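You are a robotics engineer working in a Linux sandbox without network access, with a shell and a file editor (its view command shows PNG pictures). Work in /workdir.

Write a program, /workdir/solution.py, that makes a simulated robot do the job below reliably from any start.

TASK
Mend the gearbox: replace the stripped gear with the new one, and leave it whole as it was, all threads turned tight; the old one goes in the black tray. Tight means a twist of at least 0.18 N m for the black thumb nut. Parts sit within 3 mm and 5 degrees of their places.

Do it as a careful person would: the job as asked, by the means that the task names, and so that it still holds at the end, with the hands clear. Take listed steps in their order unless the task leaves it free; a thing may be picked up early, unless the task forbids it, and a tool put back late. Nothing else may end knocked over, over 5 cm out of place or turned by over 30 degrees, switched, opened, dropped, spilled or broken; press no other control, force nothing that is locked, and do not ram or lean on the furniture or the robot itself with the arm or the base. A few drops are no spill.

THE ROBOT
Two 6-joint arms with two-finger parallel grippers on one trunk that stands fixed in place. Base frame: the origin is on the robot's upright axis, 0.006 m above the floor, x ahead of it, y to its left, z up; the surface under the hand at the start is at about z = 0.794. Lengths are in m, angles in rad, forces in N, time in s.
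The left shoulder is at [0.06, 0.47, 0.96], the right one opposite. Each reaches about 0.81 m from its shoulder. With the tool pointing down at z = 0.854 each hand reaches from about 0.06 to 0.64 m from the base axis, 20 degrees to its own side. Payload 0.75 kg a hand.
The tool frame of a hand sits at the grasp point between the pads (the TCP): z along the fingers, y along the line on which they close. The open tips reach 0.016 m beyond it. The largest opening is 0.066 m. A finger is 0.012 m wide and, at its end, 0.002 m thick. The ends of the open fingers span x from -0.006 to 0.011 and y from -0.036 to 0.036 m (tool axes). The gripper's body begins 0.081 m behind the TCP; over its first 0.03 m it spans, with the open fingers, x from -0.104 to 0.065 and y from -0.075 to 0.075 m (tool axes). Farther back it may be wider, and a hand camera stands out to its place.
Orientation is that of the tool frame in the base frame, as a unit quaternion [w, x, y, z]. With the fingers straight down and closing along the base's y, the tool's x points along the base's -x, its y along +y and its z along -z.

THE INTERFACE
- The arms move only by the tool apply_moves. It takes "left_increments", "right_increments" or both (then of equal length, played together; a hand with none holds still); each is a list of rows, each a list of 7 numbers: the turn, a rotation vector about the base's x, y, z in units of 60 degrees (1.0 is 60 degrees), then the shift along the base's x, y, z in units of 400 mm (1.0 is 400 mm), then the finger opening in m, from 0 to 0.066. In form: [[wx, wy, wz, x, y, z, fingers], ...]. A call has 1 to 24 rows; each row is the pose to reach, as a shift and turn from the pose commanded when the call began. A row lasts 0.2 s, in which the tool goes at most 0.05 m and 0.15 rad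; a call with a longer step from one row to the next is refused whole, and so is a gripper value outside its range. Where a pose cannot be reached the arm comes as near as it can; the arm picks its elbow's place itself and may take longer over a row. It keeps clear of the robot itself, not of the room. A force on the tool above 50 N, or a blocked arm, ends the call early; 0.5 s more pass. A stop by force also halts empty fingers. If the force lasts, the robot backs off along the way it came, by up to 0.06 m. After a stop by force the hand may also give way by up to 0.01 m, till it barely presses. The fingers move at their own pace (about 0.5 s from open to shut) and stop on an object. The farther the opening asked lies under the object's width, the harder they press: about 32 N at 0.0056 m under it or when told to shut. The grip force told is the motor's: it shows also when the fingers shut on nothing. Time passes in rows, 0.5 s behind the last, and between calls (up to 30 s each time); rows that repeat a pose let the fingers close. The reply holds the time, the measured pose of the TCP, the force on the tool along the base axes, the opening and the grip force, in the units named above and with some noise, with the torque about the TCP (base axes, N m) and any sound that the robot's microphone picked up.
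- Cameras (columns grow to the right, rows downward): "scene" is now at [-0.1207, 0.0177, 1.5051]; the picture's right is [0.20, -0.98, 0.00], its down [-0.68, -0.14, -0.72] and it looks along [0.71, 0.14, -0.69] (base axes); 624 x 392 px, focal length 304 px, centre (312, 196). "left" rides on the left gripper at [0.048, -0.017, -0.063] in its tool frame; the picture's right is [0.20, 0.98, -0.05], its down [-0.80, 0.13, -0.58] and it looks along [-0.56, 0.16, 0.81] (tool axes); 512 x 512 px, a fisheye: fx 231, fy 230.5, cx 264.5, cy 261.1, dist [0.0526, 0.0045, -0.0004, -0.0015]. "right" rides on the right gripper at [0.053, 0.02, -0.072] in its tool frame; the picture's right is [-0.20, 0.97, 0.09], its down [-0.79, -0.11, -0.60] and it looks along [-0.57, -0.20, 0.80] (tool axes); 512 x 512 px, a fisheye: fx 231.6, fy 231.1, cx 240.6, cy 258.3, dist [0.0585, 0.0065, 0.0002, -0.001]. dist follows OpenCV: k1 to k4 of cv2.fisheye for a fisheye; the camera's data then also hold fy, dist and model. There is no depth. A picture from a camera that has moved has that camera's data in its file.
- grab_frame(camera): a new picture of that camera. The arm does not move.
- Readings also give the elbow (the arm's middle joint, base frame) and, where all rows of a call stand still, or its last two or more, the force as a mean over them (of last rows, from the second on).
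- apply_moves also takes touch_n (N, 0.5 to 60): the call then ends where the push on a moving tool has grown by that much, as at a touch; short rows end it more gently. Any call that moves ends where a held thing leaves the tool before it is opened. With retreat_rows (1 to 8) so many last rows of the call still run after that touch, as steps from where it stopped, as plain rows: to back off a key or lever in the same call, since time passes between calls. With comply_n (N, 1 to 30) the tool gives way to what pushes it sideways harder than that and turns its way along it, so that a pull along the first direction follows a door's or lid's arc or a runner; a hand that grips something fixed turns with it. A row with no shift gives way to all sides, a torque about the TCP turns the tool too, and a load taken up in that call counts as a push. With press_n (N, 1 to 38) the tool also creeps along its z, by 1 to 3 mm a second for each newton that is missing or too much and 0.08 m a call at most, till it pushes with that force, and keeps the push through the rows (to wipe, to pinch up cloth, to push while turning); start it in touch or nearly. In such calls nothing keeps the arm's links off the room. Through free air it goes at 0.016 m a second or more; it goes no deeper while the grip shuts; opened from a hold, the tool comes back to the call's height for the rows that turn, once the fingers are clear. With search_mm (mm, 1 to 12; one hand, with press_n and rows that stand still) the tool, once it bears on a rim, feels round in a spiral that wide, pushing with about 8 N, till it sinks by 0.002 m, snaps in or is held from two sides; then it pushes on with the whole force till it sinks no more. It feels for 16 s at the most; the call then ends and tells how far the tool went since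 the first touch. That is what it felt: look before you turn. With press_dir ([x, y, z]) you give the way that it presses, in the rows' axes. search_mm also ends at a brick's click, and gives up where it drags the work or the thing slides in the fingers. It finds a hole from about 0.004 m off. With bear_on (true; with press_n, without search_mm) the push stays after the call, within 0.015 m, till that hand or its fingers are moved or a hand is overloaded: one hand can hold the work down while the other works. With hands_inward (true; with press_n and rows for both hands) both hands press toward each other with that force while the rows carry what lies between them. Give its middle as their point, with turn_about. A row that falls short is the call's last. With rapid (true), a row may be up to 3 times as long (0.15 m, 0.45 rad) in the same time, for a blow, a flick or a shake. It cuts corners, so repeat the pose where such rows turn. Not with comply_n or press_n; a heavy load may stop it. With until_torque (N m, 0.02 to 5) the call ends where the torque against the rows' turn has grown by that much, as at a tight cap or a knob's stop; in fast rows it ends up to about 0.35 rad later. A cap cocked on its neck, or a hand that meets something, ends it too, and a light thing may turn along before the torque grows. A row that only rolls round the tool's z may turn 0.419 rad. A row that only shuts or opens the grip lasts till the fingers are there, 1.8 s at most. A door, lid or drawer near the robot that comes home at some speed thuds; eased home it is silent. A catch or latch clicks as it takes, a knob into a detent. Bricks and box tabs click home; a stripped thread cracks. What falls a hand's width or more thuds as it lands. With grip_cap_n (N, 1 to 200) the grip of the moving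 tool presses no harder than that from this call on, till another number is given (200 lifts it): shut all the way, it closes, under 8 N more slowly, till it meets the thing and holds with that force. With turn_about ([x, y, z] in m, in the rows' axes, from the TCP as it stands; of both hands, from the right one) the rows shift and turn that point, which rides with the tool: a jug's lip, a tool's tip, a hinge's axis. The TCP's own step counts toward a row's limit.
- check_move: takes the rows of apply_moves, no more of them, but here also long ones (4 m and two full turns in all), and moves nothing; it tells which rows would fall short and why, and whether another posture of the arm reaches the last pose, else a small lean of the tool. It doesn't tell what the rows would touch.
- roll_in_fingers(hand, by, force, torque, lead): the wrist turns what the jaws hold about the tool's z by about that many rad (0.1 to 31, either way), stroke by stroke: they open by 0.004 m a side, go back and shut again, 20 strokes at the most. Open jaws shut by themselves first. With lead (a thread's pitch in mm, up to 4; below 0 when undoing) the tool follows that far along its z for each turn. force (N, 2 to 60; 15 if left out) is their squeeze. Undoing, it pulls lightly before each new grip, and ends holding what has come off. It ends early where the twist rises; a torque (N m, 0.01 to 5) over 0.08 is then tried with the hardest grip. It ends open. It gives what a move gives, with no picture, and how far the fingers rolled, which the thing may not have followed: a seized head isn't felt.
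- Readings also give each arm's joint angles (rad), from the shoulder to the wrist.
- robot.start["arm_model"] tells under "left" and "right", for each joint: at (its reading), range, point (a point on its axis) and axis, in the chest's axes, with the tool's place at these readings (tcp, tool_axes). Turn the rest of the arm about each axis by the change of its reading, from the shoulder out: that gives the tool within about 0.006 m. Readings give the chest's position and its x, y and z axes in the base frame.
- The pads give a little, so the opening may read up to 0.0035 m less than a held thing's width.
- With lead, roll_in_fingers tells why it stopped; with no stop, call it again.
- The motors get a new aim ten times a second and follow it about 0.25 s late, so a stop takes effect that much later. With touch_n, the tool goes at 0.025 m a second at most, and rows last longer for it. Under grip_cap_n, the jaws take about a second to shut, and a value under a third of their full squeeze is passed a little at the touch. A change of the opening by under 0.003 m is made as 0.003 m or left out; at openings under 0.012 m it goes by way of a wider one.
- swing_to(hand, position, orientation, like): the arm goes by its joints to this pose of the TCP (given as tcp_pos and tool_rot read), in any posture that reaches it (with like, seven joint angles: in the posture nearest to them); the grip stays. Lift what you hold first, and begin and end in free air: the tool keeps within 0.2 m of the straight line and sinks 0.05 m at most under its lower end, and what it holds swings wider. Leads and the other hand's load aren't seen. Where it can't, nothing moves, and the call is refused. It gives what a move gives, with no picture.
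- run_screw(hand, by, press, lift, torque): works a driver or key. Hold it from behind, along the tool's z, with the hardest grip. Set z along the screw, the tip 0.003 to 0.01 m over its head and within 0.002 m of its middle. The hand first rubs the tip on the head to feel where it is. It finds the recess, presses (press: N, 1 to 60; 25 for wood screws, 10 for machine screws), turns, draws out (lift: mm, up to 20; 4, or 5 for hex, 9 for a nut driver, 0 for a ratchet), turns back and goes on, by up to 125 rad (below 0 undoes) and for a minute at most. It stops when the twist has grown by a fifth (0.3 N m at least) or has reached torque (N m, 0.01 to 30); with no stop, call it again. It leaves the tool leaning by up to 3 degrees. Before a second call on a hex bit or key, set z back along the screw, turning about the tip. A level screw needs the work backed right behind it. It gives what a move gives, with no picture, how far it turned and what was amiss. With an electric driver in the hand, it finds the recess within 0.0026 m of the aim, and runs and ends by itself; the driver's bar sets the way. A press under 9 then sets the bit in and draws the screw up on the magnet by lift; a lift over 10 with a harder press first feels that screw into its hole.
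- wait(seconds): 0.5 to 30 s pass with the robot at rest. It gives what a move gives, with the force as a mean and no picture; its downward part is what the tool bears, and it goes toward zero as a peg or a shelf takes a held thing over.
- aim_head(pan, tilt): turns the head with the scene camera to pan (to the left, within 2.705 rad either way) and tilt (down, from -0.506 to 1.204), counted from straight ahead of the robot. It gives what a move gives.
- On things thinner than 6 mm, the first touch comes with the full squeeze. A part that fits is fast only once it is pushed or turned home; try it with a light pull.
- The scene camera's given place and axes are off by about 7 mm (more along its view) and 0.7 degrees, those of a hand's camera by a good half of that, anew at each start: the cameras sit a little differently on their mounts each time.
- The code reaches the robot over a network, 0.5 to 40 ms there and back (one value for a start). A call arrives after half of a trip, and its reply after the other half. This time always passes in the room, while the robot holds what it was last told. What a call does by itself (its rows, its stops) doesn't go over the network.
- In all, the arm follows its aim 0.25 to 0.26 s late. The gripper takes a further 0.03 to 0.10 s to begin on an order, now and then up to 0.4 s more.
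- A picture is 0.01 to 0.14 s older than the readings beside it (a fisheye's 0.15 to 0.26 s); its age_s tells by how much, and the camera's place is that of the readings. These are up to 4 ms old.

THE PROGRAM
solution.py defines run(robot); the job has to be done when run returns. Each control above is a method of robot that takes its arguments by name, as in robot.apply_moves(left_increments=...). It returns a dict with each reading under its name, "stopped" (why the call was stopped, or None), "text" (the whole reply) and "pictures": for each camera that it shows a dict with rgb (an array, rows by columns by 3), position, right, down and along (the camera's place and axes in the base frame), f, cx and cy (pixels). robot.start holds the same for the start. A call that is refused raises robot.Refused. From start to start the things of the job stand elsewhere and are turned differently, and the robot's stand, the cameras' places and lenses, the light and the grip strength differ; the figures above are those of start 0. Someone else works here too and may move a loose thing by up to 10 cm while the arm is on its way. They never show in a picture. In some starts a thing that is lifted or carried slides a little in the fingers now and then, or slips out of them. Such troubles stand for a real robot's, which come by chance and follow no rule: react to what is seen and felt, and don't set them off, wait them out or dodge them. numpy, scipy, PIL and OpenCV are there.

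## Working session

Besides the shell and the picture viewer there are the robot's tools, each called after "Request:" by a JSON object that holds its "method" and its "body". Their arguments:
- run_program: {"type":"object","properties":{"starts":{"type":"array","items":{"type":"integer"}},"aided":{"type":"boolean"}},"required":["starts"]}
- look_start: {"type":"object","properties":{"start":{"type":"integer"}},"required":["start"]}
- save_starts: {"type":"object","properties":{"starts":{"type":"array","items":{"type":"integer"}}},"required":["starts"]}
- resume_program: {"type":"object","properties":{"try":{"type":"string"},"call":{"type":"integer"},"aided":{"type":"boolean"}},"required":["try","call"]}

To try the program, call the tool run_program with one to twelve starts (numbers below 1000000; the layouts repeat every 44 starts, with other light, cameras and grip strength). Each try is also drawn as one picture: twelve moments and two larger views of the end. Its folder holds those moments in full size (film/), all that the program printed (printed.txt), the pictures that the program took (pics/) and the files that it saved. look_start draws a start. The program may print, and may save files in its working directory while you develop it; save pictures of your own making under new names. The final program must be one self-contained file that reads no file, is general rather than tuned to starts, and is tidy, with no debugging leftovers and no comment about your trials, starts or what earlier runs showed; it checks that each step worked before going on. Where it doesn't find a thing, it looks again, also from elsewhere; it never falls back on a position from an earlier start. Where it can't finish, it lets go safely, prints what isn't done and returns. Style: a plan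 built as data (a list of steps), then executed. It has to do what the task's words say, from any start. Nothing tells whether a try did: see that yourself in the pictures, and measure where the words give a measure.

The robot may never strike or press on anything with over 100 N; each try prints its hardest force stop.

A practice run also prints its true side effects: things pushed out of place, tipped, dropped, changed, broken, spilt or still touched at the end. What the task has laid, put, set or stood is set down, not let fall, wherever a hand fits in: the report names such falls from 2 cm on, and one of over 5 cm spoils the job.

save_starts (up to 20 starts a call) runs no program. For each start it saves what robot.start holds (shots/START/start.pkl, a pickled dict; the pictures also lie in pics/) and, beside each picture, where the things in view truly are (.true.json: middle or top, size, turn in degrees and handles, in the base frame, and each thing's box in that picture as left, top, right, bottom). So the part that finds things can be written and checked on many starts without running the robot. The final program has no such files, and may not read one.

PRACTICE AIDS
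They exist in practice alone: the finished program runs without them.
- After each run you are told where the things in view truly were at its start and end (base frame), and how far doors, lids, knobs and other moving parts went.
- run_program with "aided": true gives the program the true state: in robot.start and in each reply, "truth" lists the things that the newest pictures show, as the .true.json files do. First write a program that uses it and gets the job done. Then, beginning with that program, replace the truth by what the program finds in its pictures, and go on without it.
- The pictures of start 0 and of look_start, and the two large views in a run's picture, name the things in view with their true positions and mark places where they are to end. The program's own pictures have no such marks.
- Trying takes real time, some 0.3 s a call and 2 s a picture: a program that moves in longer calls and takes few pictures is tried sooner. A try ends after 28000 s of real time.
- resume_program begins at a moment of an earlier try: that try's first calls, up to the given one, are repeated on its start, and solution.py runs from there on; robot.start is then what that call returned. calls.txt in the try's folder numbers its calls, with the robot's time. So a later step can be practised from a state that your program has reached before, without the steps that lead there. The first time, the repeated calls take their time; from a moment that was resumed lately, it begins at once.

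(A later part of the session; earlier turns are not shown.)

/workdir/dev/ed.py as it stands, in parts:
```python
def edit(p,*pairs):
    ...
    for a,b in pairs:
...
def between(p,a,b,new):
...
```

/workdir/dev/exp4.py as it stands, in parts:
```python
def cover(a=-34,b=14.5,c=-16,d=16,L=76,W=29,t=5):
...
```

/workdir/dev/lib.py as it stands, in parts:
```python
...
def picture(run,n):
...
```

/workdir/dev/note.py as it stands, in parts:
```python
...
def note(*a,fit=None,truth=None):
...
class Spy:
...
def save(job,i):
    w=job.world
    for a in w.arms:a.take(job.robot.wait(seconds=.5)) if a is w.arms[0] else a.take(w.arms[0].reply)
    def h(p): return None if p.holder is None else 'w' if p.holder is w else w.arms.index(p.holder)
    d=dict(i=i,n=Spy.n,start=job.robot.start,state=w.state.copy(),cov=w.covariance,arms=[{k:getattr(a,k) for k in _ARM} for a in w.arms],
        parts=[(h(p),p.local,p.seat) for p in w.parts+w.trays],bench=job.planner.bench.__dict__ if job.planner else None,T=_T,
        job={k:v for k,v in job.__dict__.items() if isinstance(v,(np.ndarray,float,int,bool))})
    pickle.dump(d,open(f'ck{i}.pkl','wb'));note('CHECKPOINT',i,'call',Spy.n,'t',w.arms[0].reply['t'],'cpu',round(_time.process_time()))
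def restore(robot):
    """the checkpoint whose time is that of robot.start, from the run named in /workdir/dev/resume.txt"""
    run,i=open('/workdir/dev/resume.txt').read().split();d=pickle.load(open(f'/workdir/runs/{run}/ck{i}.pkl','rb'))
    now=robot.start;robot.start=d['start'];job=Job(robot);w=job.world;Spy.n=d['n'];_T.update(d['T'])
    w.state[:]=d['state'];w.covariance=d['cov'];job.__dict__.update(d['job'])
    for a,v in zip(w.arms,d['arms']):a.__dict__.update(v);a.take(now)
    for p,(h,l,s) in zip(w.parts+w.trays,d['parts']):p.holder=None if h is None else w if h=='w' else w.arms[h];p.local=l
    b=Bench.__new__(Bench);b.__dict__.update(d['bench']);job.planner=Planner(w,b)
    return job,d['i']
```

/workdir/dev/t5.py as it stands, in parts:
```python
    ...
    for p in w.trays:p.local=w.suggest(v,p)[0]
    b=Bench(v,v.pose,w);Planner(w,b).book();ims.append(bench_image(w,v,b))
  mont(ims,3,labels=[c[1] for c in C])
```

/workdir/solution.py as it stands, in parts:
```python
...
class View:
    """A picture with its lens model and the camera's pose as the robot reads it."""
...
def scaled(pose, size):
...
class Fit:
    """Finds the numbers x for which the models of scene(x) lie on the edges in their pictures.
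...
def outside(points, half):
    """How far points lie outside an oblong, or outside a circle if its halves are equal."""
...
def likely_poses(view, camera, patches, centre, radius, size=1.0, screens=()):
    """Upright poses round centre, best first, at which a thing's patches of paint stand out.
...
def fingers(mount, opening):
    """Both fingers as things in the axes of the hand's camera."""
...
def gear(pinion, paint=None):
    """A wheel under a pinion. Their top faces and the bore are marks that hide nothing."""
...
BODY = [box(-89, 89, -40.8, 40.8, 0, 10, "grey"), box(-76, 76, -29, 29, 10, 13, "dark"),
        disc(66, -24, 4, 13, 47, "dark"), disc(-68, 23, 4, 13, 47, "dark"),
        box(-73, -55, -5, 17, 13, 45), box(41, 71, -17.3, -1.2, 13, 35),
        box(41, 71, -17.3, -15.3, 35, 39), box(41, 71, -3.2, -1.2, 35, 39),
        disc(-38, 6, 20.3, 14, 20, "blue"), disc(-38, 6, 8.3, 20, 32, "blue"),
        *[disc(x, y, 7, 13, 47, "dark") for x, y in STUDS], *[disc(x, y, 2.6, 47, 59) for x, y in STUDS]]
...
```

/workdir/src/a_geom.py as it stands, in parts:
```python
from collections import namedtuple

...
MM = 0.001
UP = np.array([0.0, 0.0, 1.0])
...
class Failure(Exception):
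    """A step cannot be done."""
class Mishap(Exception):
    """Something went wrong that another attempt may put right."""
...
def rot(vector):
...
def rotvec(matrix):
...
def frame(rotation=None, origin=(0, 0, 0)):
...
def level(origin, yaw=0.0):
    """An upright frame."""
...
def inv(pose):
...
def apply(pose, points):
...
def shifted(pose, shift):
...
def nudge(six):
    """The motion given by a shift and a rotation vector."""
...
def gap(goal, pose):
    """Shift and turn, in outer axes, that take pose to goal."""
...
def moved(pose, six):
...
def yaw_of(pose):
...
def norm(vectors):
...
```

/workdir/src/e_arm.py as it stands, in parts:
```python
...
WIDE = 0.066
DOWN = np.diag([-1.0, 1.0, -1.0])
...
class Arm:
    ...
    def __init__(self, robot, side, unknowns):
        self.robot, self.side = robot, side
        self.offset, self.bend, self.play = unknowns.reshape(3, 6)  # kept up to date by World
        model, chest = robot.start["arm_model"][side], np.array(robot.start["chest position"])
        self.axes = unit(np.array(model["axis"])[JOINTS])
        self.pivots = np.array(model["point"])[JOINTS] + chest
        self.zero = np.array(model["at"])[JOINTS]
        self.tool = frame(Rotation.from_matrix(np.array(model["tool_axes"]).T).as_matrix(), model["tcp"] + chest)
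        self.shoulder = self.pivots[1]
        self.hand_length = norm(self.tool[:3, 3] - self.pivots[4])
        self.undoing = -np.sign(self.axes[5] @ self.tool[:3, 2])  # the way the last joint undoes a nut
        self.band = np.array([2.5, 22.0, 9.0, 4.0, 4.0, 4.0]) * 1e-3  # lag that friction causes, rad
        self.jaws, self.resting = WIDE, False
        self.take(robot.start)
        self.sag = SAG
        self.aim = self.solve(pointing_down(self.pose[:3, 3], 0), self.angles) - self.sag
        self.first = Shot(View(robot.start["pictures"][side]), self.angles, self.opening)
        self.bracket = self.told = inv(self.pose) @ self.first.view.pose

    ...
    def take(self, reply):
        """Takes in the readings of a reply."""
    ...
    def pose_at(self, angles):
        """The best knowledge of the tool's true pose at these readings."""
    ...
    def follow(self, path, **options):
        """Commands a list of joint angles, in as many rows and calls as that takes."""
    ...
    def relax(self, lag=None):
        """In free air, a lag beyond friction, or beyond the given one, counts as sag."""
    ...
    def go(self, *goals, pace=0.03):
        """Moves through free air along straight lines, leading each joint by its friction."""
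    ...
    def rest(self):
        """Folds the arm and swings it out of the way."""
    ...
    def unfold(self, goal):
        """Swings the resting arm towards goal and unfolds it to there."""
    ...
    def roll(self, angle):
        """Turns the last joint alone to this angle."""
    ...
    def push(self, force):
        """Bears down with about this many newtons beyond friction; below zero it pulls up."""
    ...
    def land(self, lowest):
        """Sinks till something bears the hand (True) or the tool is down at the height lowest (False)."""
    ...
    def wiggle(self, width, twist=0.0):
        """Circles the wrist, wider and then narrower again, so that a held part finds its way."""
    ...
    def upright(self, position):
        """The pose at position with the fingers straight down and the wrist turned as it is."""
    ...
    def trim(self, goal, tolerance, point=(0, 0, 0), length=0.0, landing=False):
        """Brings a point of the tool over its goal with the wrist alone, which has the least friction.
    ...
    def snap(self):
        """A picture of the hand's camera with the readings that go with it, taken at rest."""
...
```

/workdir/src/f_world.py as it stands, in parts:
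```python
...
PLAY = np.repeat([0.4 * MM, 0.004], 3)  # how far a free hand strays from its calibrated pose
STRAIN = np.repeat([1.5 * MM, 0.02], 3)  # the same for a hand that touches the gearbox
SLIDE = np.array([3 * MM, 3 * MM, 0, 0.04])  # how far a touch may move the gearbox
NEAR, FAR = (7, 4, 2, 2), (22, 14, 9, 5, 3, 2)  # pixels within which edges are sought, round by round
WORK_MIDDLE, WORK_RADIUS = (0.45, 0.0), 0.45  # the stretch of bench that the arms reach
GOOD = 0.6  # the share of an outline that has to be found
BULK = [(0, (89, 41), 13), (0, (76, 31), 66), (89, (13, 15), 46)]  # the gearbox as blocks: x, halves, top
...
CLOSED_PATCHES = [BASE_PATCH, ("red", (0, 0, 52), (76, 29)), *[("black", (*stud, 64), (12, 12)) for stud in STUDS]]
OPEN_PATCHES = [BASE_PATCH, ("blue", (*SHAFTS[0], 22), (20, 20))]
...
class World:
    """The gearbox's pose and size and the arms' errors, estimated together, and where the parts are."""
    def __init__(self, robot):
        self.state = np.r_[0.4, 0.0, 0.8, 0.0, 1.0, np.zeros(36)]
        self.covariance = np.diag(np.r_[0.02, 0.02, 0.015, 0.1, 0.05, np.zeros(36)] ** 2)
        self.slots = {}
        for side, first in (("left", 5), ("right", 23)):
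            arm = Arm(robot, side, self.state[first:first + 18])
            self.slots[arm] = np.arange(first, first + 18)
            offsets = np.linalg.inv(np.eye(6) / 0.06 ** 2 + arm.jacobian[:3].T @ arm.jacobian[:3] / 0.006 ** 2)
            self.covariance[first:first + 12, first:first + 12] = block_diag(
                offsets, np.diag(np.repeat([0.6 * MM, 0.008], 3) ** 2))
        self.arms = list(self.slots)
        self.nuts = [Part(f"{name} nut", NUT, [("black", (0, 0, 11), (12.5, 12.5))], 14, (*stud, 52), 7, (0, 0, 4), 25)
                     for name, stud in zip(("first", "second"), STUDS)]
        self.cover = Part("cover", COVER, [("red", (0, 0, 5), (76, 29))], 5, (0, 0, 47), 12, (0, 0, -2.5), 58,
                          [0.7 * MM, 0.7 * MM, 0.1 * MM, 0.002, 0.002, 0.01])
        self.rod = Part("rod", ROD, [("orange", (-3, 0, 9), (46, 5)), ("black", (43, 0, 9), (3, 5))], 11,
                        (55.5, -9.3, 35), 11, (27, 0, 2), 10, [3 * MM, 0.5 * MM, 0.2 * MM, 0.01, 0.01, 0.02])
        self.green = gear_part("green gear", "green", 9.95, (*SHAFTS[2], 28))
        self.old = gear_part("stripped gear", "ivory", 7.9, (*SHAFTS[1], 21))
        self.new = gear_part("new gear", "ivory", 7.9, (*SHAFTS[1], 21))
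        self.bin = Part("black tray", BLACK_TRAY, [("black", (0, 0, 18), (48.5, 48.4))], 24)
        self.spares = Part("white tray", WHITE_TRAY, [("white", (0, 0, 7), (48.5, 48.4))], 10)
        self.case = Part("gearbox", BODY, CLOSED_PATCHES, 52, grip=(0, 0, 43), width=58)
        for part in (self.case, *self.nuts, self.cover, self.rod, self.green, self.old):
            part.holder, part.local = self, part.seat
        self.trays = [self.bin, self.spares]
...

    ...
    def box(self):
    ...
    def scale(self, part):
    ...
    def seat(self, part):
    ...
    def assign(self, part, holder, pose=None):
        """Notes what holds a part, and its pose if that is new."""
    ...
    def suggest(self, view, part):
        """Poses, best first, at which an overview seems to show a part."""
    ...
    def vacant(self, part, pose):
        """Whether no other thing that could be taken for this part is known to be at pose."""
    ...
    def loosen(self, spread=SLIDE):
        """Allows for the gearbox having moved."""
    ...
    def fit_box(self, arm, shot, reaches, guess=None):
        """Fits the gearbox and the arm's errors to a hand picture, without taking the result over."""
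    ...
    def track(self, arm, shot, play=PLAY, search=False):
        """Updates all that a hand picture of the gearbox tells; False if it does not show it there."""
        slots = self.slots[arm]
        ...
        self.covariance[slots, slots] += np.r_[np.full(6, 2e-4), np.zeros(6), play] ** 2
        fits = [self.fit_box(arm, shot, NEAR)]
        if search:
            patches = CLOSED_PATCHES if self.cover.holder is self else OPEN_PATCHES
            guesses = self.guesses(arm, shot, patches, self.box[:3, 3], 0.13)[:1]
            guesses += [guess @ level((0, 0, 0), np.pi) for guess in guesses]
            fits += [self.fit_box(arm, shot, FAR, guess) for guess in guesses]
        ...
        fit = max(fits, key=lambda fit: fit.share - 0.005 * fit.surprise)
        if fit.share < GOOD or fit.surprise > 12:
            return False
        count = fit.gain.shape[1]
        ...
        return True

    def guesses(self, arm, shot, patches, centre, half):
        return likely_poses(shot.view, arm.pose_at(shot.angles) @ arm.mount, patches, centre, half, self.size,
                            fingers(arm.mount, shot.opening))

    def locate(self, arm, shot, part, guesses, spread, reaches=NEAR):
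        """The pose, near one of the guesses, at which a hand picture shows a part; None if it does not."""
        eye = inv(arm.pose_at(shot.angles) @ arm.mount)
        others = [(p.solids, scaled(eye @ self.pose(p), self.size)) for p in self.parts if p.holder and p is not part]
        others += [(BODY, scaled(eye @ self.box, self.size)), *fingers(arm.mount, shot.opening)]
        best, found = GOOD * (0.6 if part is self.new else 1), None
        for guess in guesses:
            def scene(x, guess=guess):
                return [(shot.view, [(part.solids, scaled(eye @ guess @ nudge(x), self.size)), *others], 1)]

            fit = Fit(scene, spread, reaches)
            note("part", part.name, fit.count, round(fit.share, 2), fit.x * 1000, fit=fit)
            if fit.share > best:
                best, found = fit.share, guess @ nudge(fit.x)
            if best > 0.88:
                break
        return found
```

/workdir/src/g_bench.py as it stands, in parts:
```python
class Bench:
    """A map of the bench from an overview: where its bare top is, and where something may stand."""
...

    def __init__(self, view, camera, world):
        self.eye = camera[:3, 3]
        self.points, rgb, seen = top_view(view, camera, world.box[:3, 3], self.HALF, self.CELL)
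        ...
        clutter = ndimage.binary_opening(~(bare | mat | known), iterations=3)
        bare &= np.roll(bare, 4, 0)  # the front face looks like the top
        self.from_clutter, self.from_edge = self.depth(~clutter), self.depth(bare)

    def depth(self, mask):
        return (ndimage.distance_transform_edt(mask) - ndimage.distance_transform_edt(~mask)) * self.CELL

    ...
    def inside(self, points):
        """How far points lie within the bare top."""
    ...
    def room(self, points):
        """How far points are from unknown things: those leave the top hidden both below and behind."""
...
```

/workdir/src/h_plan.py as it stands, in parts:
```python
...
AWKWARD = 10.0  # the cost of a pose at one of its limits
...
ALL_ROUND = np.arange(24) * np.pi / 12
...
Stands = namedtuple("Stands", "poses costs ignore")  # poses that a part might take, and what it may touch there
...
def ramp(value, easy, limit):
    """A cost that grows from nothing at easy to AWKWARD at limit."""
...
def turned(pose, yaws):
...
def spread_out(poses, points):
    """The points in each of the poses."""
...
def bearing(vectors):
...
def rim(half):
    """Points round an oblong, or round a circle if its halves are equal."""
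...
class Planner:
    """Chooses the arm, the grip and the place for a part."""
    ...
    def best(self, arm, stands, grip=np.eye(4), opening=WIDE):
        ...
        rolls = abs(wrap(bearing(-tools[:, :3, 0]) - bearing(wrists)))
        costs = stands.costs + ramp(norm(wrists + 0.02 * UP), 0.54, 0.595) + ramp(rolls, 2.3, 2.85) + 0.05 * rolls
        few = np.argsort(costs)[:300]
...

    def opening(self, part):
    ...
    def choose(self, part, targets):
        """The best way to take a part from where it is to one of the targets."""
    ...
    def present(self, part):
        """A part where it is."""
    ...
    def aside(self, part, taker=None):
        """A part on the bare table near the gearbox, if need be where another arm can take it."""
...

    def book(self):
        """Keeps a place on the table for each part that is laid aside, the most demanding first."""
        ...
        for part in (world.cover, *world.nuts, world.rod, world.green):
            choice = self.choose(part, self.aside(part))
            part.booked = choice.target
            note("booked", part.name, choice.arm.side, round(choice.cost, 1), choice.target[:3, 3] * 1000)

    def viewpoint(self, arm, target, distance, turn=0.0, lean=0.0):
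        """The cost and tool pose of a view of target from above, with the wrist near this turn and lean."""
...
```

View /workdir/dev/m.png

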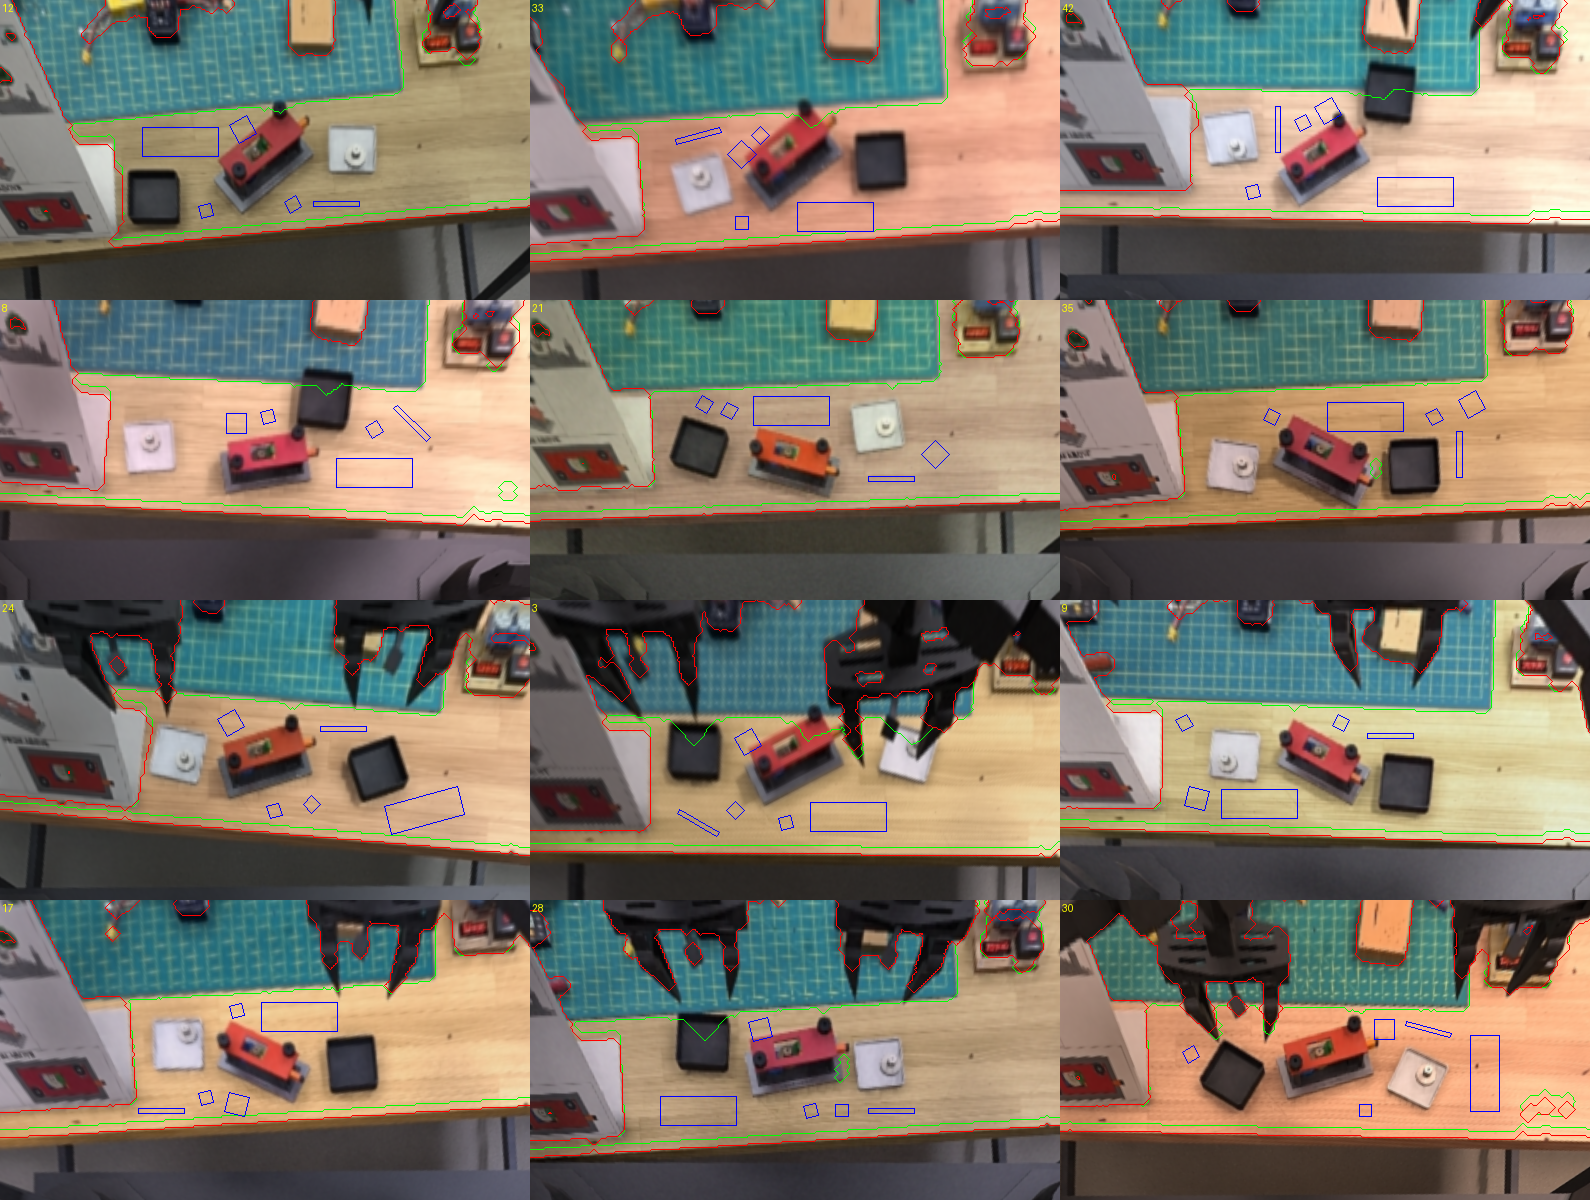

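```bash
cd /workdir/dev
python3 - <<'E'
from ed import *
edit('src/g_bench.py',('''        bare &= np.roll''','''        bare = ndimage.binary_fill_holes(bare) & ~clutter
        bare &= np.roll'''),('def __init__(self, view, camera, world):\n        self.eye = camera[:3, 3]','def __init__(self, view, world):\n        camera = view.pose\n        self.eye = camera[:3, 3]'),
('''    def depth(self''','''    def shift(self, by):
        self.eye, self.points = self.eye + by, self.points + by

    def depth(self'''))
edit('dev/t5.py',('Bench(v,v.pose,w)','Bench(v,w)'))
edit('src/f_world.py',
('''        fits = [self.fit_box(arm, shot, NEAR)]
        if search:
            patches = CLOSED_PATCHES if self.cover.holder is self else OPEN_PATCHES
            guesses = self.guesses(arm, shot, patches, self.box[:3, 3], 0.13)[:1]
''','''        before = self.covariance.copy()
        self.loosen(ADRIFT * search)
        fits = [self.fit_box(arm, shot, NEAR)]
        if search:
            guesses = self.guesses(arm, shot, self.case, self.box[:3, 3])[:1]
'''),
('''        if fit.share < GOOD or fit.surprise > 12:
''','''        if fit.share < GOOD or fit.surprise > 12 or search and fit.count < 100:
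            self.covariance = before
'''),
('''    def guesses(self, arm, shot, patches, centre, half):
        return likely_poses(shot.view, arm.pose_at(shot.angles) @ arm.mount, patches, centre, half, self.size,
                            fingers(arm.mount, shot.opening))
''','''    def guesses(self, arm, shot, part, centre, radius=0.13):
        """Poses round centre, best first, at which a hand picture seems to show a part."""
        poses = likely_poses(shot.view, arm.pose_at(shot.angles) @ arm.mount, self.patches(part), centre, radius,
                             self.scale(part), fingers(arm.mount, shot.opening))
        return [pose for pose in poses if self.vacant(part, pose)]
'''),
('scaled(eye @ guess @ nudge(x), self.size))','scaled(eye @ guess @ nudge(x), self.scale(part)))'),
('best, found = GOOD * (0.6 if part is self.new else 1), None','best, found = GOOD * (0.8 if part in (self.old, self.new) else 1), None'),
('''NEAR, FAR =''','''ADRIFT = np.array([0.05, 0.05, 0, 1.5])  # how far it may be off when it is sought
NEAR, FAR ='''),
('(48.5, 48.4))], 24)','(48.5, 48.4))], 23)'))
edit('src/h_plan.py',('''    def book(self):''','''    def stretch(self, poses):
        """The cost of reaching both nuts, with the gearbox in each of these poses."""
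        world = self.world
        nuts = spread_out(poses, np.array([nut.seat[:3, 3] for nut in world.nuts]) * world.size)
        spans = [norm(nuts + UP * (0.04 + arm.hand_length) - arm.shoulder) for arm in world.arms]
        return ramp(np.min(spans, 0), *REACH).sum(1)

    def slid(self, part, home=None):
        """The gearbox slid to where the arms reach its nuts, or back home."""
        world, steps = self.world, np.arange(-10, 11) * 0.01
        origin = world.box if home is None else home
        moves = np.array([(x, y, 0, 0, 0, yaw) for x in steps for y in steps for yaw in np.linspace(-0.3, 0.3, 5)])
        poses = np.array([moved(origin, move) for move in moves])
        points = spread_out(poses, rim(np.array([0.096, 0.042]) * world.size) + [0.006, 0, 0])
        costs = 40 * norm(moves[:, :2]) + 4 * abs(moves[:, 5]) + ramp(world.room(points, (world,)).min(1), 0.02, 0)
        if home is None:
            costs += self.stretch(poses) + ramp(self.bench.inside(points).min(1), 0.02, -0.015)
        else:
            costs += ramp(norm(moves[:, :2]), 0, 0.03) + ramp(abs(moves[:, 5]), 0, 0.3)
        return Stands(poses, costs - costs.min(), (world,))

    def book(self):'''),
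('ramp(norm(wrists + 0.02 * UP), 0.54, 0.595)','ramp(norm(wrists + 0.02 * UP), *REACH)'),
('LEANS =','REACH = (0.54, 0.595)  # from shoulder to wrist: with ease, and at most\nLEANS ='),
('''            choice = self.choose(part, self.aside(part))
            part.booked''','''            if part.holder is not world:
                continue
            choice = self.choose(part, self.aside(part))
            part.booked'''))
E
cd ..; cat > src/i_job.py <<'E'
# ---------------------------------------------------------------- getting about and looking

CROSSING = 0.115  # the TCP's height over the table at which hand and load clear the gearbox
LYING = np.array([5 * MM, 5 * MM, 1.5 * MM, 0.005, 0.005, 0.08])  # how far a part may be off: on the table,
HELD = np.array([2 * MM, 0.3 * MM, 2 * MM, 0.012, 0.04, 0.012])  # in the fingers,
THREADED = np.array([0.4 * MM, 0.4 * MM, 3 * MM, 0.01, 0.01, 1e-4])  # and on a stud or shaft
WIDER = (16, 10, 6, 3, 2)  # pixels within which the edges of a part that has shifted are sought


class Scout:
    """Moves the hands about and finds things with the cameras."""

    def __init__(self, robot):
        self.robot, self.world = robot, World(robot)
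        self.planner = self.home = None
        self.tracked = False  # whether the last picture showed the gearbox where it should be

    def nearest(self, position):
        return min(self.world.arms, key=lambda arm: norm(arm.shoulder - position))

    def raised(self, pose):
        return shifted(pose, UP * max(self.world.table + CROSSING - pose[2, 3], 0))

    def rise(self, arm):
        if arm.pose[2, 3] < self.world.table + CROSSING - 5 * MM:
            arm.go(self.raised(arm.pose), pace=0.02)

    def withdraw(self, busy=None):
        """Brings the arms to rest, save a busy one."""
        for arm in self.world.arms:
            if arm is not busy:
                self.rise(arm)
                arm.rest()

    def travel(self, arm, goal):
        """Goes up, across and down to goal, with the other arm at rest; the hand turns where it has room."""
        self.withdraw(arm)
        middle = arm.shoulder + 0.85 * (self.world.box[:3, 3] - arm.shoulder)

        def carried(pose, place):
            turn = bearing(place - arm.shoulder) - bearing(pose[:3, 3] - arm.shoulder)
            return frame(rot(UP * turn) @ pose[:3, :3], (*place[:2], pose[2, 3]))

        end = self.raised(goal)
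        arm.unfold(shifted(carried(end, middle), 0.04 * UP))
        self.rise(arm)
        arm.play[:] = 0
        start = arm.pose
        places = np.array([(start[:3, 3] + end[:3, 3]) / 2, start[:3, 3], end[:3, 3], (*middle[:2], end[2, 3])])
        sweep = 0.13 * np.column_stack([np.cos(ALL_ROUND), np.sin(ALL_ROUND), 0 * ALL_ROUND]) + 0.08 * UP
        place = places[np.minimum(self.planner.bench.room(places[:, None] + sweep).min(1), 0.02).argmax()]
        arm.go(carried(start, place), carried(end, place), end)
        if end[2, 3] > goal[2, 3] + MM:
            arm.go(goal, pace=0.02)

    def overview(self, pan):
        self.withdraw()
        self.robot.aim_head(pan=pan, tilt=0.95)
        return View(self.robot.grab_frame(camera="scene")["pictures"]["scene"])

    def view(self, target, distance, turn=0.0, lean=0.0, arm=None):
        """A hand picture of target, by default from the arm that gets there best; and that arm."""
        arms = [arm] if arm else self.world.arms
        views = {arm: self.planner.viewpoint(arm, target, distance, turn, lean) for arm in arms}
        arm = min(views, key=lambda arm: views[arm][0] + 2 * arm.resting)
        self.travel(arm, views[arm][1])
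        return arm, arm.snap()

    def look(self, arm):
        shot = arm.snap()
        self.tracked = self.world.track(arm, shot)
        note("look", self.tracked, truth=self.world)
        return shot

    def refine(self, arm, shot, part, spread):
        """Takes a part's pose from a picture that shows it about where it is expected; False if it does not."""
        world, spread = self.world, np.r_[spread[:5], 1e-4 if part.round else spread[5]]
        share, pose = world.locate(arm, shot, part, [world.pose(part)], spread)
        if share < SURE:
            other = world.locate(arm, shot, part, [world.pose(part)], 3 * spread, WIDER)
            if other[0] > share + 0.12:
                share, pose = other
        if share > GOOD:
            world.assign(part, part.holder, pose)
        return share > GOOD

    def spot(self, arm, shot, part, centre):
        """Seeks a lying part round centre in a picture; False if it is not there."""
        world = self.world
        guesses = world.guesses(arm, shot, part, centre)[:4]
        if part in (world.cover, world.rod):
            guesses = [pose for guess in guesses for pose in turned(guess, (0, np.pi))]
        share, pose = world.locate(arm, shot, part, guesses, LYING * [1, 1, 3, 1, 1, 1], (8, 5, 3, 2))
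        if share > GOOD:
            if part in world.trays:
                pose[2, 3] = world.table
            world.assign(part, None, pose)
        return share > GOOD

    def haunts(self, part):
        """Where to look for a part, and from which side: where it was, then where overviews suggest."""
        last = self.world.pose(part)
        for turn in (0, 2.1, -2.1):
            yield last, turn
        for pan in (0, -0.5, 0.5):
            for guess in self.world.suggest(self.overview(pan), part)[:3]:
                if self.planner.bench.room(guess[:3, 3] + 0.1 * UP) > 0:
                    yield guess, 4 * pan

    def seek_box(self, arm=None):
        """Finds the gearbox; gives the arm and the picture that showed it."""
        world = self.world
        for pose, turn in self.haunts(world.case):
            world.state[[0, 1, 3]] = *pose[:2, 3], yaw_of(pose)
            seeker, shot = self.view(pose[:3, 3] + 0.04 * UP, 0.21, turn, 0.15, arm)
            if seeker.bracket is seeker.told:
                seeker.calibrate([seeker.first, shot])
            if world.track(seeker, shot, search=True):
                return seeker, shot
        raise Failure("the gearbox is nowhere to be seen")

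    def seek(self, part, arm=None):
        """Finds a lying part; gives the arm and the picture that showed it."""
        for pose, turn in self.haunts(part):
            centre = np.r_[pose[:2, 3], self.world.table + 2 * MM]
            seeker, shot = self.view(centre, 0.19, turn, arm=arm)
            if self.spot(seeker, shot, part, centre):
                note("found", part.name, part.local[:3, 3] * 1000)
                return seeker, shot
            if arm and turn < 0:
                raise Mishap(f"the {part.name} is not where it was")
        raise Failure(f"the {part.name} is nowhere to be seen")

    def calibrate(self, arm):
        """Learns an arm's errors from pictures of the gearbox from several sides."""
        world, shots = self.world, [arm.first, self.seek_box(arm)[1]]
        for distance, turn, lean in ((0.17, -1.7, 0.1), (0.17, 1.7, 0.1), (0.16, 0, 0.5), (0.14, 0, 0)):
            shots.append(self.view(world.box[:3, 3] + 0.04 * UP, distance, turn, lean, arm)[1])
            if len(shots) < 5:
                arm.calibrate(shots)
            self.tracked = world.track(arm, shots[-1])
            note("track", self.tracked, truth=world)
        note("offsets", arm.offset * 1000, arm.bend * 1000)

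    def survey(self):
        """Maps the bench, calibrates both arms and finds the gearbox, the trays and the new gear."""
        world = self.world
        for pan in (0, -0.4, 0.4):
            view = self.overview(pan)
            for part in (world.case, *world.trays):
                guesses = world.suggest(view, part)
                if not guesses:
                    break
                if part is world.case:
                    world.state[[0, 1, 3]] = *guesses[0][:2, 3], yaw_of(guesses[0])
                else:
                    part.local = guesses[0]
            else:
                break
        else:
            raise Failure(f"the {part.name} is nowhere to be seen")
        self.planner, rough = Planner(world, Bench(view, world)), world.box[:3, 3]
        for arm in sorted(world.arms, key=lambda arm: norm(arm.shoulder - rough)):
            self.calibrate(arm)
        if norm(world.box[:3, 3] - rough) < 0.05:
            self.planner.bench.shift(world.box[:3, 3] - rough)
        self.home = world.box
        for tray in sorted(world.trays, key=lambda tray: norm(tray.local[:3, 3] - arm.shoulder)):
            sight = self.seek(tray)
            if tray is world.spares:
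                world.new.local = shifted(tray.local, 4 * MM * UP)
                if not self.spot(*sight, world.new, world.new.local[:3, 3]):
                    self.seek(world.new)


E
cat > src/j_skills.py <<'E'
# ---------------------------------------------------------------- the work

STROKE = 2.9  # the wrist rolls this far to either side
TIGHT = 0.38  # N m as read: what the task asks, with a margin for friction and noise
SEATED = 1.8 * MM  # how far above its seat a part may seem to be


class Job(Scout):
    """The skills that the plan's steps use."""

    def raised_by(self, part):
        """How far a part is above its seat."""
        return (self.world.pose(part) - self.world.seat(part))[2, 3]

    def check_grip(self, arm, part):
        if abs(arm.opening + 1.2 * MM - part.width * self.world.size) > 3 * MM:
            raise Mishap(f"the fingers do not hold the {part.name}")

    def check_hold(self, arm, part, play=PLAY):
        """Sees how a part sits in the fingers."""
        self.check_grip(arm, part)
        local = part.local
        side = np.sign(local[1, 1])
        part.local = frame(rot(np.cross(local[:3, 1], (0, side, 0))) @ local[:3, :3], local[:3, 3] * [1, 0, 1])
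        shot = arm.snap()
        if not self.refine(arm, shot, part, HELD):
            raise Mishap(f"the {part.name} has shifted in the fingers")
        self.tracked = self.world.track(arm, shot, play)
        note("hold", arm.opening, part.local[:3, 3] * 1000, rotvec(DOWN @ part.local[:3, :3]) * 1000, self.tracked, truth=self.world)

    # ------------------------------------------------------------ taking and putting

    def pick(self, part, choice):
        """Grips a part and lifts it clear."""
        world, arm = self.world, choice.arm
        world.assign(part, part.holder, choice.source)
        seated = part.holder is world
        spread, length = (part.slack or THREADED) if seated else LYING, 0 if part.round else 0.03

        def goal(height):
            return shifted(world.pose(part) @ choice.grip, UP * height)

        def see():
            if not self.refine(arm, self.look(arm), part, spread) or seated and not self.tracked:
                raise Mishap(f"the {part.name} is not where it was")

        top = (part.height - part.grip[2]) * world.size
        arm.jaws = self.planner.opening(part)
        self.travel(arm, goal(top + 0.03))
        see()
        arm.reach(goal(top + 5 * MM), 1.5 * MM, 3 * MM, length=length)
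        see()
        if seated and part is world.rod and world.old.holder is world:
            part.seat[0, 3] = part.local[0, 3]  # it goes back as far out as it was
        if seated or part.grip[2] > 0:
            arm.reach(goal(0), MM, length=length)
        else:
            arm.reach(goal(2 * MM - part.grip[2]), MM, 2 * MM, length=length)
            arm.land(goal(-4 * MM)[2, 3])
        arm.grip(0, 25)
        world.assign(part, arm)
        world.loosen(SLIDE * seated)
        self.check_hold(arm, part, STRAIN)
        low = arm.pose
        arm.go(shifted(low, UP * (part.free * world.size * seated + 8 * MM)), pace=0.004)
        world.loosen(SLIDE * seated)
        self.check_hold(arm, part)
        if seated and not self.tracked:
            arm.go(low, pace=0.004)
            raise Mishap(f"the gearbox moved with the {part.name}")

    def release(self, arm, part, holder):
        """Takes the strain off a part that has landed, opens the jaws and draws the hand up."""
        self.world.assign(part, holder)
        arm.follow([arm.angles] * 2)
        arm.grip(self.planner.opening(part))
        arm.go(shifted(arm.pose, UP * (part.height - part.grip[2] + 12 * MM)), pace=0.008)

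    def lower(self, arm, part, target, clearance=2 * MM):
        """Lowers a held part to the table at target and lets go of it there."""
        goal = target @ inv(part.local)
        self.travel(arm, shifted(goal, 0.03 * UP))
        arm.go(shifted(goal, clearance * UP), pace=0.008)
        if not arm.land(goal[2, 3] - 0.015):
            raise Mishap(f"nothing bears the {part.name}")
        note("landed", gap(goal, arm.pose) * 1000)
        self.release(arm, part, None)
        part.local, part.booked = level(part.local[:3, 3], yaw_of(part.local)), None

    def stand(self, arm, part, stands):
        """The best of the stands for a part as the arm holds it."""
        return self.planner.best(arm, stands, inv(part.local), self.planner.opening(part))[1]

    def set_down(self, arm, part, stands):
        """Puts a held part down on one of the stands."""
        self.lower(arm, part, self.stand(arm, part, stands), 4 * MM)
        if not self.refine(arm, self.look(arm), part, LYING):
            raise Mishap(f"the {part.name} is not where it was put")

    def insert(self, arm, part, target, depth):
        """Lowers a held part onto its shaft, studs or guide, till it is at most depth above target."""
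        world = self.world
        target = inv(world.box) @ target
        mouth, length = part.free * world.size, 0 if part.round else 0.7 * part.half[0]

        def goal(height):
            return shifted(world.box @ target, UP * height) @ inv(part.local)

        def see(play):
            self.check_hold(arm, part, play)
            if not self.tracked:
                raise Mishap("the gearbox is not where it was")

        see(PLAY)
        for _ in range(3):
            arm.reach(goal(mouth + 4 * MM), 1.5 * MM, 2.5 * MM, point=part.local[:3, 3], length=length)
            see(PLAY)
            arm.trim(goal(mouth), 0.6 * MM, part.local[:3, 3], length, landing=True)
            for width in (0, 0.014, 0.02, 0.026):
                if width:
                    arm.wiggle(width, 1.5 * width * (not part.round))
                if not arm.land(goal(min(mouth, self.raised_by(part)) - 3 * MM)[2, 3]):
                    arm.go(goal(0), pace=0.004)
                    arm.land(goal(-4 * MM)[2, 3])
                note("down", width, self.raised_by(part) * 1000, gap(goal(0), arm.pose) * 1000)
                if self.raised_by(part) < depth:
                    break
            world.loosen()
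            see(STRAIN)
            note("seen", self.raised_by(part) * 1000, gap(goal(0), arm.pose) * 1000)
            if self.raised_by(part) < depth and norm(gap(goal(0), arm.pose)[:2]) < 2.5 * MM:
                return
            arm.go(shifted(arm.pose, UP * (mouth + 5 * MM - self.raised_by(part))), pace=0.004)
        raise Mishap(f"the {part.name} does not go into its seat")

    def fetch(self, part, place):
        """Takes up a part with an arm that reaches its place; by way of the table if none reaches both."""
        planner = self.planner
        for _ in range(4):
            stands = place(part)
            choice = planner.choose(part, stands)
            note("choice", part.name, choice.arm.side, choice.cost, rotvec(choice.grip[:3, :3] @ DOWN), choice.target[:3, 3] * 1000)
            relay = None
            if choice.cost > AWKWARD:
                stands = planner.aside(part, self.nearest(stands.poses[0, :3, 3]))
                relay = planner.choose(part, stands)
                note("relay", part.name, relay.arm.side, relay.cost, rotvec(relay.grip[:3, :3] @ DOWN), relay.target[:3, 3] * 1000)
            if relay is None or norm((relay.target - relay.source)[:3, 3]) < 0.03:
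                self.pick(part, choice)
                return choice.arm
            self.pick(part, relay)
            self.set_down(relay.arm, part, stands)
        raise Failure(f"no arm can take the {part.name} to its place")

    def take_out(self, part):
        """Lifts a part out of the gearbox and lays it aside."""
        if part.holder is self.world:
            stands = self.planner.aside(part)
            choice = self.planner.choose(part, stands)
            note("choice", part.name, choice.arm.side, choice.cost, rotvec(choice.grip[:3, :3] @ DOWN), choice.target[:3, 3] * 1000)
            self.pick(part, choice)
            self.set_down(choice.arm, part, stands)

    def discard(self, part):
        """Sets a part down in the black tray."""
        tray = self.world.bin
        arm = self.fetch(part, self.planner.tray)
        self.travel(arm, self.raised(self.stand(arm, part, self.planner.tray(part)) @ inv(part.local)))
        if not self.spot(arm, arm.snap(), tray, tray.local[:3, 3]):
            self.seek(tray, arm)
        self.set_down(arm, part, self.planner.tray(part))
        if outside(apply(inv(tray.local), part.local[:3, 3]), tray.half) > -0.018:
            raise Mishap(f"the {part.name} is not in the {tray.name}")

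    def check_seat(self, arm, part):
        """Sees that a part that was let go of sits in its seat."""
        world, part.local = self.world, part.seat.copy()
        world.loosen()
        if not self.refine(arm, self.look(arm), part, np.maximum(part.slack or 0, THREADED)):
            raise Mishap(f"the {part.name} is not to be seen in its seat")
        miss = gap(part.local, part.seat)
        note("seated", miss * 1000)
        if not self.tracked or norm(miss[:3]) > 2.5 * MM or norm(miss[3:]) > 0.07:
            raise Mishap(f"the {part.name} does not sit well")

    def put_in(self, part):
        """Puts a part into its seat in the gearbox."""
        arm = self.fetch(part, self.planner.seat)
        target = self.stand(arm, part, self.planner.seat(part))
        self.travel(arm, shifted(target, UP * (part.free + 0.025)) @ inv(part.local))
        self.insert(arm, part, target, SEATED)
        self.release(arm, part, self.world)
        self.check_seat(arm, part)

    # ------------------------------------------------------------ the gearbox as a whole

    def drag(self, stands):
        """Grips the gearbox by its cover and slides it over the table to one of the stands."""
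        world, case = self.world, self.world.case
        _, arm, grip, _, target = choice = self.planner.choose(case, stands)
        note("drag", arm.side, choice.cost, rotvec(grip[:3, :3] @ DOWN), gap(target, world.box) * 1000)
        arm.jaws = WIDE
        self.travel(arm, shifted(world.box @ grip, 0.04 * UP))
        for height in (0.014, 0):
            self.look(arm)
            if not self.tracked:
                raise Mishap("the gearbox is not where it was")
            arm.reach(shifted(world.box @ grip, height * UP), 1.2 * MM, 2 * MM, length=0.03)
        arm.grip(0)
        self.check_grip(arm, case)
        grip, sag = inv(world.box) @ arm.pose, arm.sag
        for _ in range(30):
            miss = gap(target @ grip, arm.pose)
            left = max(norm(miss[:2]) / 0.009, abs(miss[5]) / 0.06)
            note("dragging", miss * 1000, (arm.sag - sag) * 1000)
            if left < 0.5 or abs(arm.sag - sag).max() > 0.3:
                break
            miss[[0, 1, 5]] /= max(left, 1)
            arm.go(moved(arm.pose, miss), pace=0.004)
        arm.relax(arm.lag + arm.sag - sag)
        arm.follow([arm.angles] * 3)
        arm.grip(WIDE)
        pose = arm.pose @ inv(grip)
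        world.state[[0, 1, 3]] = *pose[:2, 3], yaw_of(pose)
        self.seek_box(arm)
        note("dragged", gap(target, world.box) * 1000, truth=world)

    def draw_near(self):
        """Slides the gearbox nearer if the arms would be at full stretch over its nuts."""
        planner = self.planner
        for _ in range(2):
            stands, now = planner.slid(self.world.case), planner.stretch(self.world.box[None])[0]
            if now < 4 + planner.stretch(stands.poses[[stands.costs.argmin()]])[0]:
                break
            self.drag(stands)

    def slide_home(self):
        """Slides the gearbox back to where it stood."""
        for _ in range(3):
            miss = gap(self.home, self.world.box)
            if norm(miss[:2]) < 0.03 and abs(miss[5]) < 0.3:
                return
            self.drag(self.planner.slid(self.world.case, self.home))
        raise Failure("the gearbox does not slide back")

    # ------------------------------------------------------------ nuts

    def watch(self, arm, nut):
        """How far a gripped nut stands above its seat, by a new picture."""
        self.world.loosen()
        self.check_hold(arm, nut, STRAIN)
        if not self.tracked:
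            raise Mishap("the gearbox is not where it was")
        note("nut", round(self.raised_by(nut) * 1000, 2), arm.opening)
        return self.raised_by(nut)

    def seize(self, arm, nut, roll, force):
        """Grips a nut on its stud afresh, with the wrist rolled to this angle."""
        world = self.world
        place = world.seat(nut)[:3, 3] + UP * self.raised_by(nut)
        world.assign(nut, world, level(place))
        arm.grip(self.planner.opening(nut))
        arm.roll(roll)
        arm.reach(arm.upright(place + self.planner.grip(nut)[:3, 3]), 0.8 * MM, 1.5 * MM)
        arm.grip(0, force)
        world.assign(nut, arm, level(place, yaw_of(arm.pose) + np.pi))
        self.check_grip(arm, nut)

    def straddle(self, nut):
        """Brings open fingers down on both sides of a nut on its stud; gives the arm."""
        world, grip = self.world, self.planner.grip(nut)
        arm = self.nearest(world.seat(nut)[:3, 3])
        arm.jaws = self.planner.opening(nut)
        world.assign(nut, world, self.planner.best(arm, self.planner.present(nut), grip, arm.jaws)[1])
        self.travel(arm, shifted(world.pose(nut) @ grip, 0.03 * UP))
        if not self.refine(arm, self.look(arm), nut, THREADED) or not self.tracked:
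            raise Mishap(f"the {nut.name} is not where it was")
        arm.go(shifted(world.pose(nut) @ grip, 2 * MM * UP), pace=0.012)
        return arm

    def unscrew(self, nut):
        """Turns a nut off its stud and lays it aside."""
        world = self.world
        if nut.holder is not world:
            return
        self.draw_near()
        self.planner.book()
        arm = self.straddle(nut)
        top = nut.free * world.size
        for stroke in range(14):
            stiff = self.raised_by(nut) < MM
            self.seize(arm, nut, -STROKE * arm.undoing, 200 if stiff else 12)
            if stiff:
                arm.push(8)
                arm.roll((0.8 - STROKE) * arm.undoing)
                arm.push(0)
            arm.roll(STROKE * arm.undoing)
            if self.watch(arm, nut) > top - 2 * MM or stroke > 6:
                arm.push(-1)
                if self.watch(arm, nut) > top + MM:
                    break
        else:
            raise Mishap(f"the {nut.name} does not come off")
        arm.grip(0, 25)
        arm.go(shifted(arm.pose, 0.01 * UP), pace=0.005)
        self.check_hold(arm, nut)
        self.set_down(arm, nut, self.planner.aside(nut))

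    def start_thread(self, nut):
        """Sets a nut on its stud and gives it a first turn; gives the arm."""
        world = self.world
        arm = self.fetch(nut, self.planner.seat)
        self.travel(arm, shifted(self.stand(arm, nut, self.planner.seat(nut)), 0.03 * UP) @ inv(nut.local))
        arm.roll(STROKE * arm.undoing)
        self.insert(arm, nut, level(world.seat(nut)[:3, 3], yaw_of(world.pose(nut))), nut.free * world.size + SEATED)
        arm.roll(-STROKE * arm.undoing)
        self.watch(arm, nut)
        return arm

    def wind(self, arm):
        """Turns a gripped nut in small steps; True if it stands a tight twist. The push holds the gearbox still."""
        arm.push(9)
        resisted, twists = 0.0, [0.5 * TIGHT]
        while arm.aim[5] * arm.undoing > 0.2 - STROKE and resisted < 0.9 and min(twists[-2:]) < TIGHT:
            step = 0.04 if max(twists[-2:]) > 0.4 * TIGHT else 0.2
            resisted += step * (twists[-1] > 0.4 * TIGHT)
            arm.roll(arm.aim[5] - step * arm.undoing)
            twists.append(arm.twist)
        note("twist", len(twists), *twists[-14:], arm.opening)
        arm.roll(arm.angles[5])
        return min(twists[-2:]) >= TIGHT

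    def screw_on(self, nut):
        """Screws a nut onto its stud till it stands the twist twice, each time in a new grip."""
        world = self.world
        self.draw_near()
        fresh = nut.holder is not world
        arm = self.start_thread(nut) if fresh else self.straddle(nut)
        proofs = 0
        for stroke in range(14):
            briskly = fresh and stroke < 3 and self.raised_by(nut) > 2 * MM
            self.seize(arm, nut, STROKE * arm.undoing, 12 if briskly else 200)
            if briskly:
                arm.push(1)
                arm.roll(-STROKE * arm.undoing)
            else:
                proofs += self.wind(arm)
            self.watch(arm, nut)
            if proofs == 2:
                self.release(arm, nut, world)
                self.check_seat(arm, nut)
                return
        self.release(arm, nut, world)
        self.unscrew(nut)
        raise Mishap(f"the thread of the {nut.name} has not taken")

    # ------------------------------------------------------------ after a mishap

    def let_go(self):
        """Frees the hands. A part that is still held stays where it has a support, or is laid aside."""
        world = self.world
        for arm in world.arms:
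            arm.take(self.robot.wait(seconds=0.5))
            for part in [part for part in world.parts if part.holder is arm]:
                pose = world.pose(part)
                reach = part.free * world.size + (MM if part in world.nuts else -2 * MM)
                borne = norm((pose - world.seat(part))[:2, 3]) < 6 * MM and self.raised_by(part) < reach
                note("letgo", part.name, arm.opening, borne, pose[:3, 3] * 1000)
                if arm.opening > 4 * MM and not borne and pose[2, 3] > world.table + 8 * MM:
                    self.lower(arm, part, self.stand(arm, part, self.planner.aside(part)), 0.02)
                else:
                    self.release(arm, part, world if borne else None)
            if not arm.jaws:
                arm.grip(WIDE)
            self.rise(arm)

    def recover(self, parts):
        """Frees the hands and finds the gearbox and these parts again."""
        world = self.world
        self.let_go()
        if self.home is None:
            return
        arm, shot = self.seek_box()
        for part in parts:
            guesses = [shifted(world.seat(part), UP * height) for height in np.arange(0, part.free, 4 * MM)]
            share, pose = world.locate(arm, shot, part, guesses, np.maximum(part.slack or 0, THREADED))
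            if share > (GOOD if part.holder is world else SURE):
                world.assign(part, world, pose)
            else:
                world.assign(part, None)
                self.seek(part)


E
cat > src/z_plan.py <<'E'
# ---------------------------------------------------------------- the plan

Step = namedtuple("Step", "words skill part", defaults=[None])

PLAN = [
    Step("look over the bench", Job.survey),
    Step("unscrew", Job.unscrew, "first nut"),
    Step("unscrew", Job.unscrew, "second nut"),
    Step("take off", Job.take_out, "cover"),
    Step("take out", Job.take_out, "rod"),
    Step("take out", Job.take_out, "green gear"),
    Step("discard", Job.discard, "stripped gear"),
    Step("put in", Job.put_in, "new gear"),
    Step("put back", Job.put_in, "green gear"),
    Step("put back", Job.put_in, "rod"),
    Step("put back", Job.put_in, "cover"),
    Step("screw on", Job.screw_on, "first nut"),
    Step("screw on", Job.screw_on, "second nut"),
    Step("leave the gearbox where it stood", Job.slide_home),
    Step("take the hands away", Job.withdraw),
]
ATTEMPTS = 6


def describe(step):
    return f"{step.words} the {step.part}" if step.part else step.words


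def perform(job, step):
    """Does one step; after a mishap it looks at things anew and tries again."""
    parts = [part for part in job.world.parts if part.name == step.part]
    for attempt in range(ATTEMPTS):
        try:
            if attempt:
                job.recover(parts)
            return step.skill(job, *parts)
        except (Mishap, job.robot.Refused) as mishap:
            print(f"{describe(step)}: {mishap}")
            note("MISHAP", mishap)
    raise Failure(f"it went wrong {ATTEMPTS} times")


def run(robot):
    job = Job(robot)
    for index, step in enumerate(PLAN):
        try:
            perform(job, step)
        except Failure as failure:
            print(f"Stopped, because {failure}. Not done: {'; '.join(map(describe, PLAN[index:]))}.")
            with suppress(Failure, Mishap, robot.Refused):
                job.let_go()
                job.withdraw()
            return
    print("The gearbox is mended.")
E
sed -i 's/^from collections import namedtuple/from collections import namedtuple\nfrom contextlib import suppress/' src/a_geom.py
cat > dev/exp7.py <<'E'


def run(robot):
    robot=Spy(robot)
    job,i=restore(robot) if robot.start['t']>0 else (Job(robot),0)
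    for i in range(i,len(PLAN)):
        try:perform(job,PLAN[i])
        except Failure as e:
            print('FAILED',i,e);job.let_go();job.withdraw();return
        save(job,i+1)
    print('DONE')
E
cd dev; python3 - <<'E'
from ed import *
between('src/f_world.py','    def locate(',None,'''    def locate(self, arm, shot, part, guesses, spread, reaches=NEAR):
        """How well a hand picture shows a part near the best of the guesses, and its pose there."""
        eye = inv(arm.pose_at(shot.angles) @ arm.mount)
        others = [(p.solids, scaled(eye @ self.pose(p), self.size)) for p in self.parts if p.holder and p is not part]
        others += [(BODY, scaled(eye @ self.box, self.size)), *fingers(arm.mount, shot.opening)]
        best, found = 0.0, None
        for guess in guesses:
            def scene(x, guess=guess):
                return [(shot.view, [(part.solids, scaled(eye @ guess @ nudge(x), self.scale(part))), *others], 1)]

            fit = Fit(scene, spread, reaches)
            note("part", part.name, fit.count, round(fit.share, 2), fit.x * 1000, fit=fit)
            share = fit.share + 0.1 * (part in (self.green, self.old, self.new))  # teeth blur their edges
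            if share > best:
                best, found = share, guess @ nudge(fit.x)
            if best > 0.88:
                break
        return best, found


''')
edit('src/f_world.py',('GOOD = 0.6  # the share of an outline that has to be found','GOOD, SURE = 0.6, 0.75  # the share of an outline that has to be found, and that leaves no doubt'))
edit('dev/note.py',("job={k:v for k,v in job.__dict__.items() if isinstance(v,(np.ndarray,float,int,bool))})","job={k:v for k,v in job.__dict__.items() if isinstance(v,(np.ndarray,float,int,bool))},booked=[p.booked for p in w.parts])"),
 ("p.local=l\n","p.local=l;p.seat=s\n    for p,b in zip(w.parts,d.get('booked',[])):p.booked=b\n"))
edit('src/e_arm.py',('        self.jaws, self.resting = WIDE, False\n','        self.jaws, self.resting, self.flicked = WIDE, False, np.zeros(6, bool)\n'))
E
cd ..; cat > dbg.sh <<'E'
#!/bin/bash
cd /workdir; ./build.sh src/z_plan.py dev/note.py dev/exp7.py "$@"; python3 -m pyflakes solution.py 2>/dev/null | grep -v redefinition
E
chmod +x dbg.sh; ./dbg.sh
```

```text
(no output)
```

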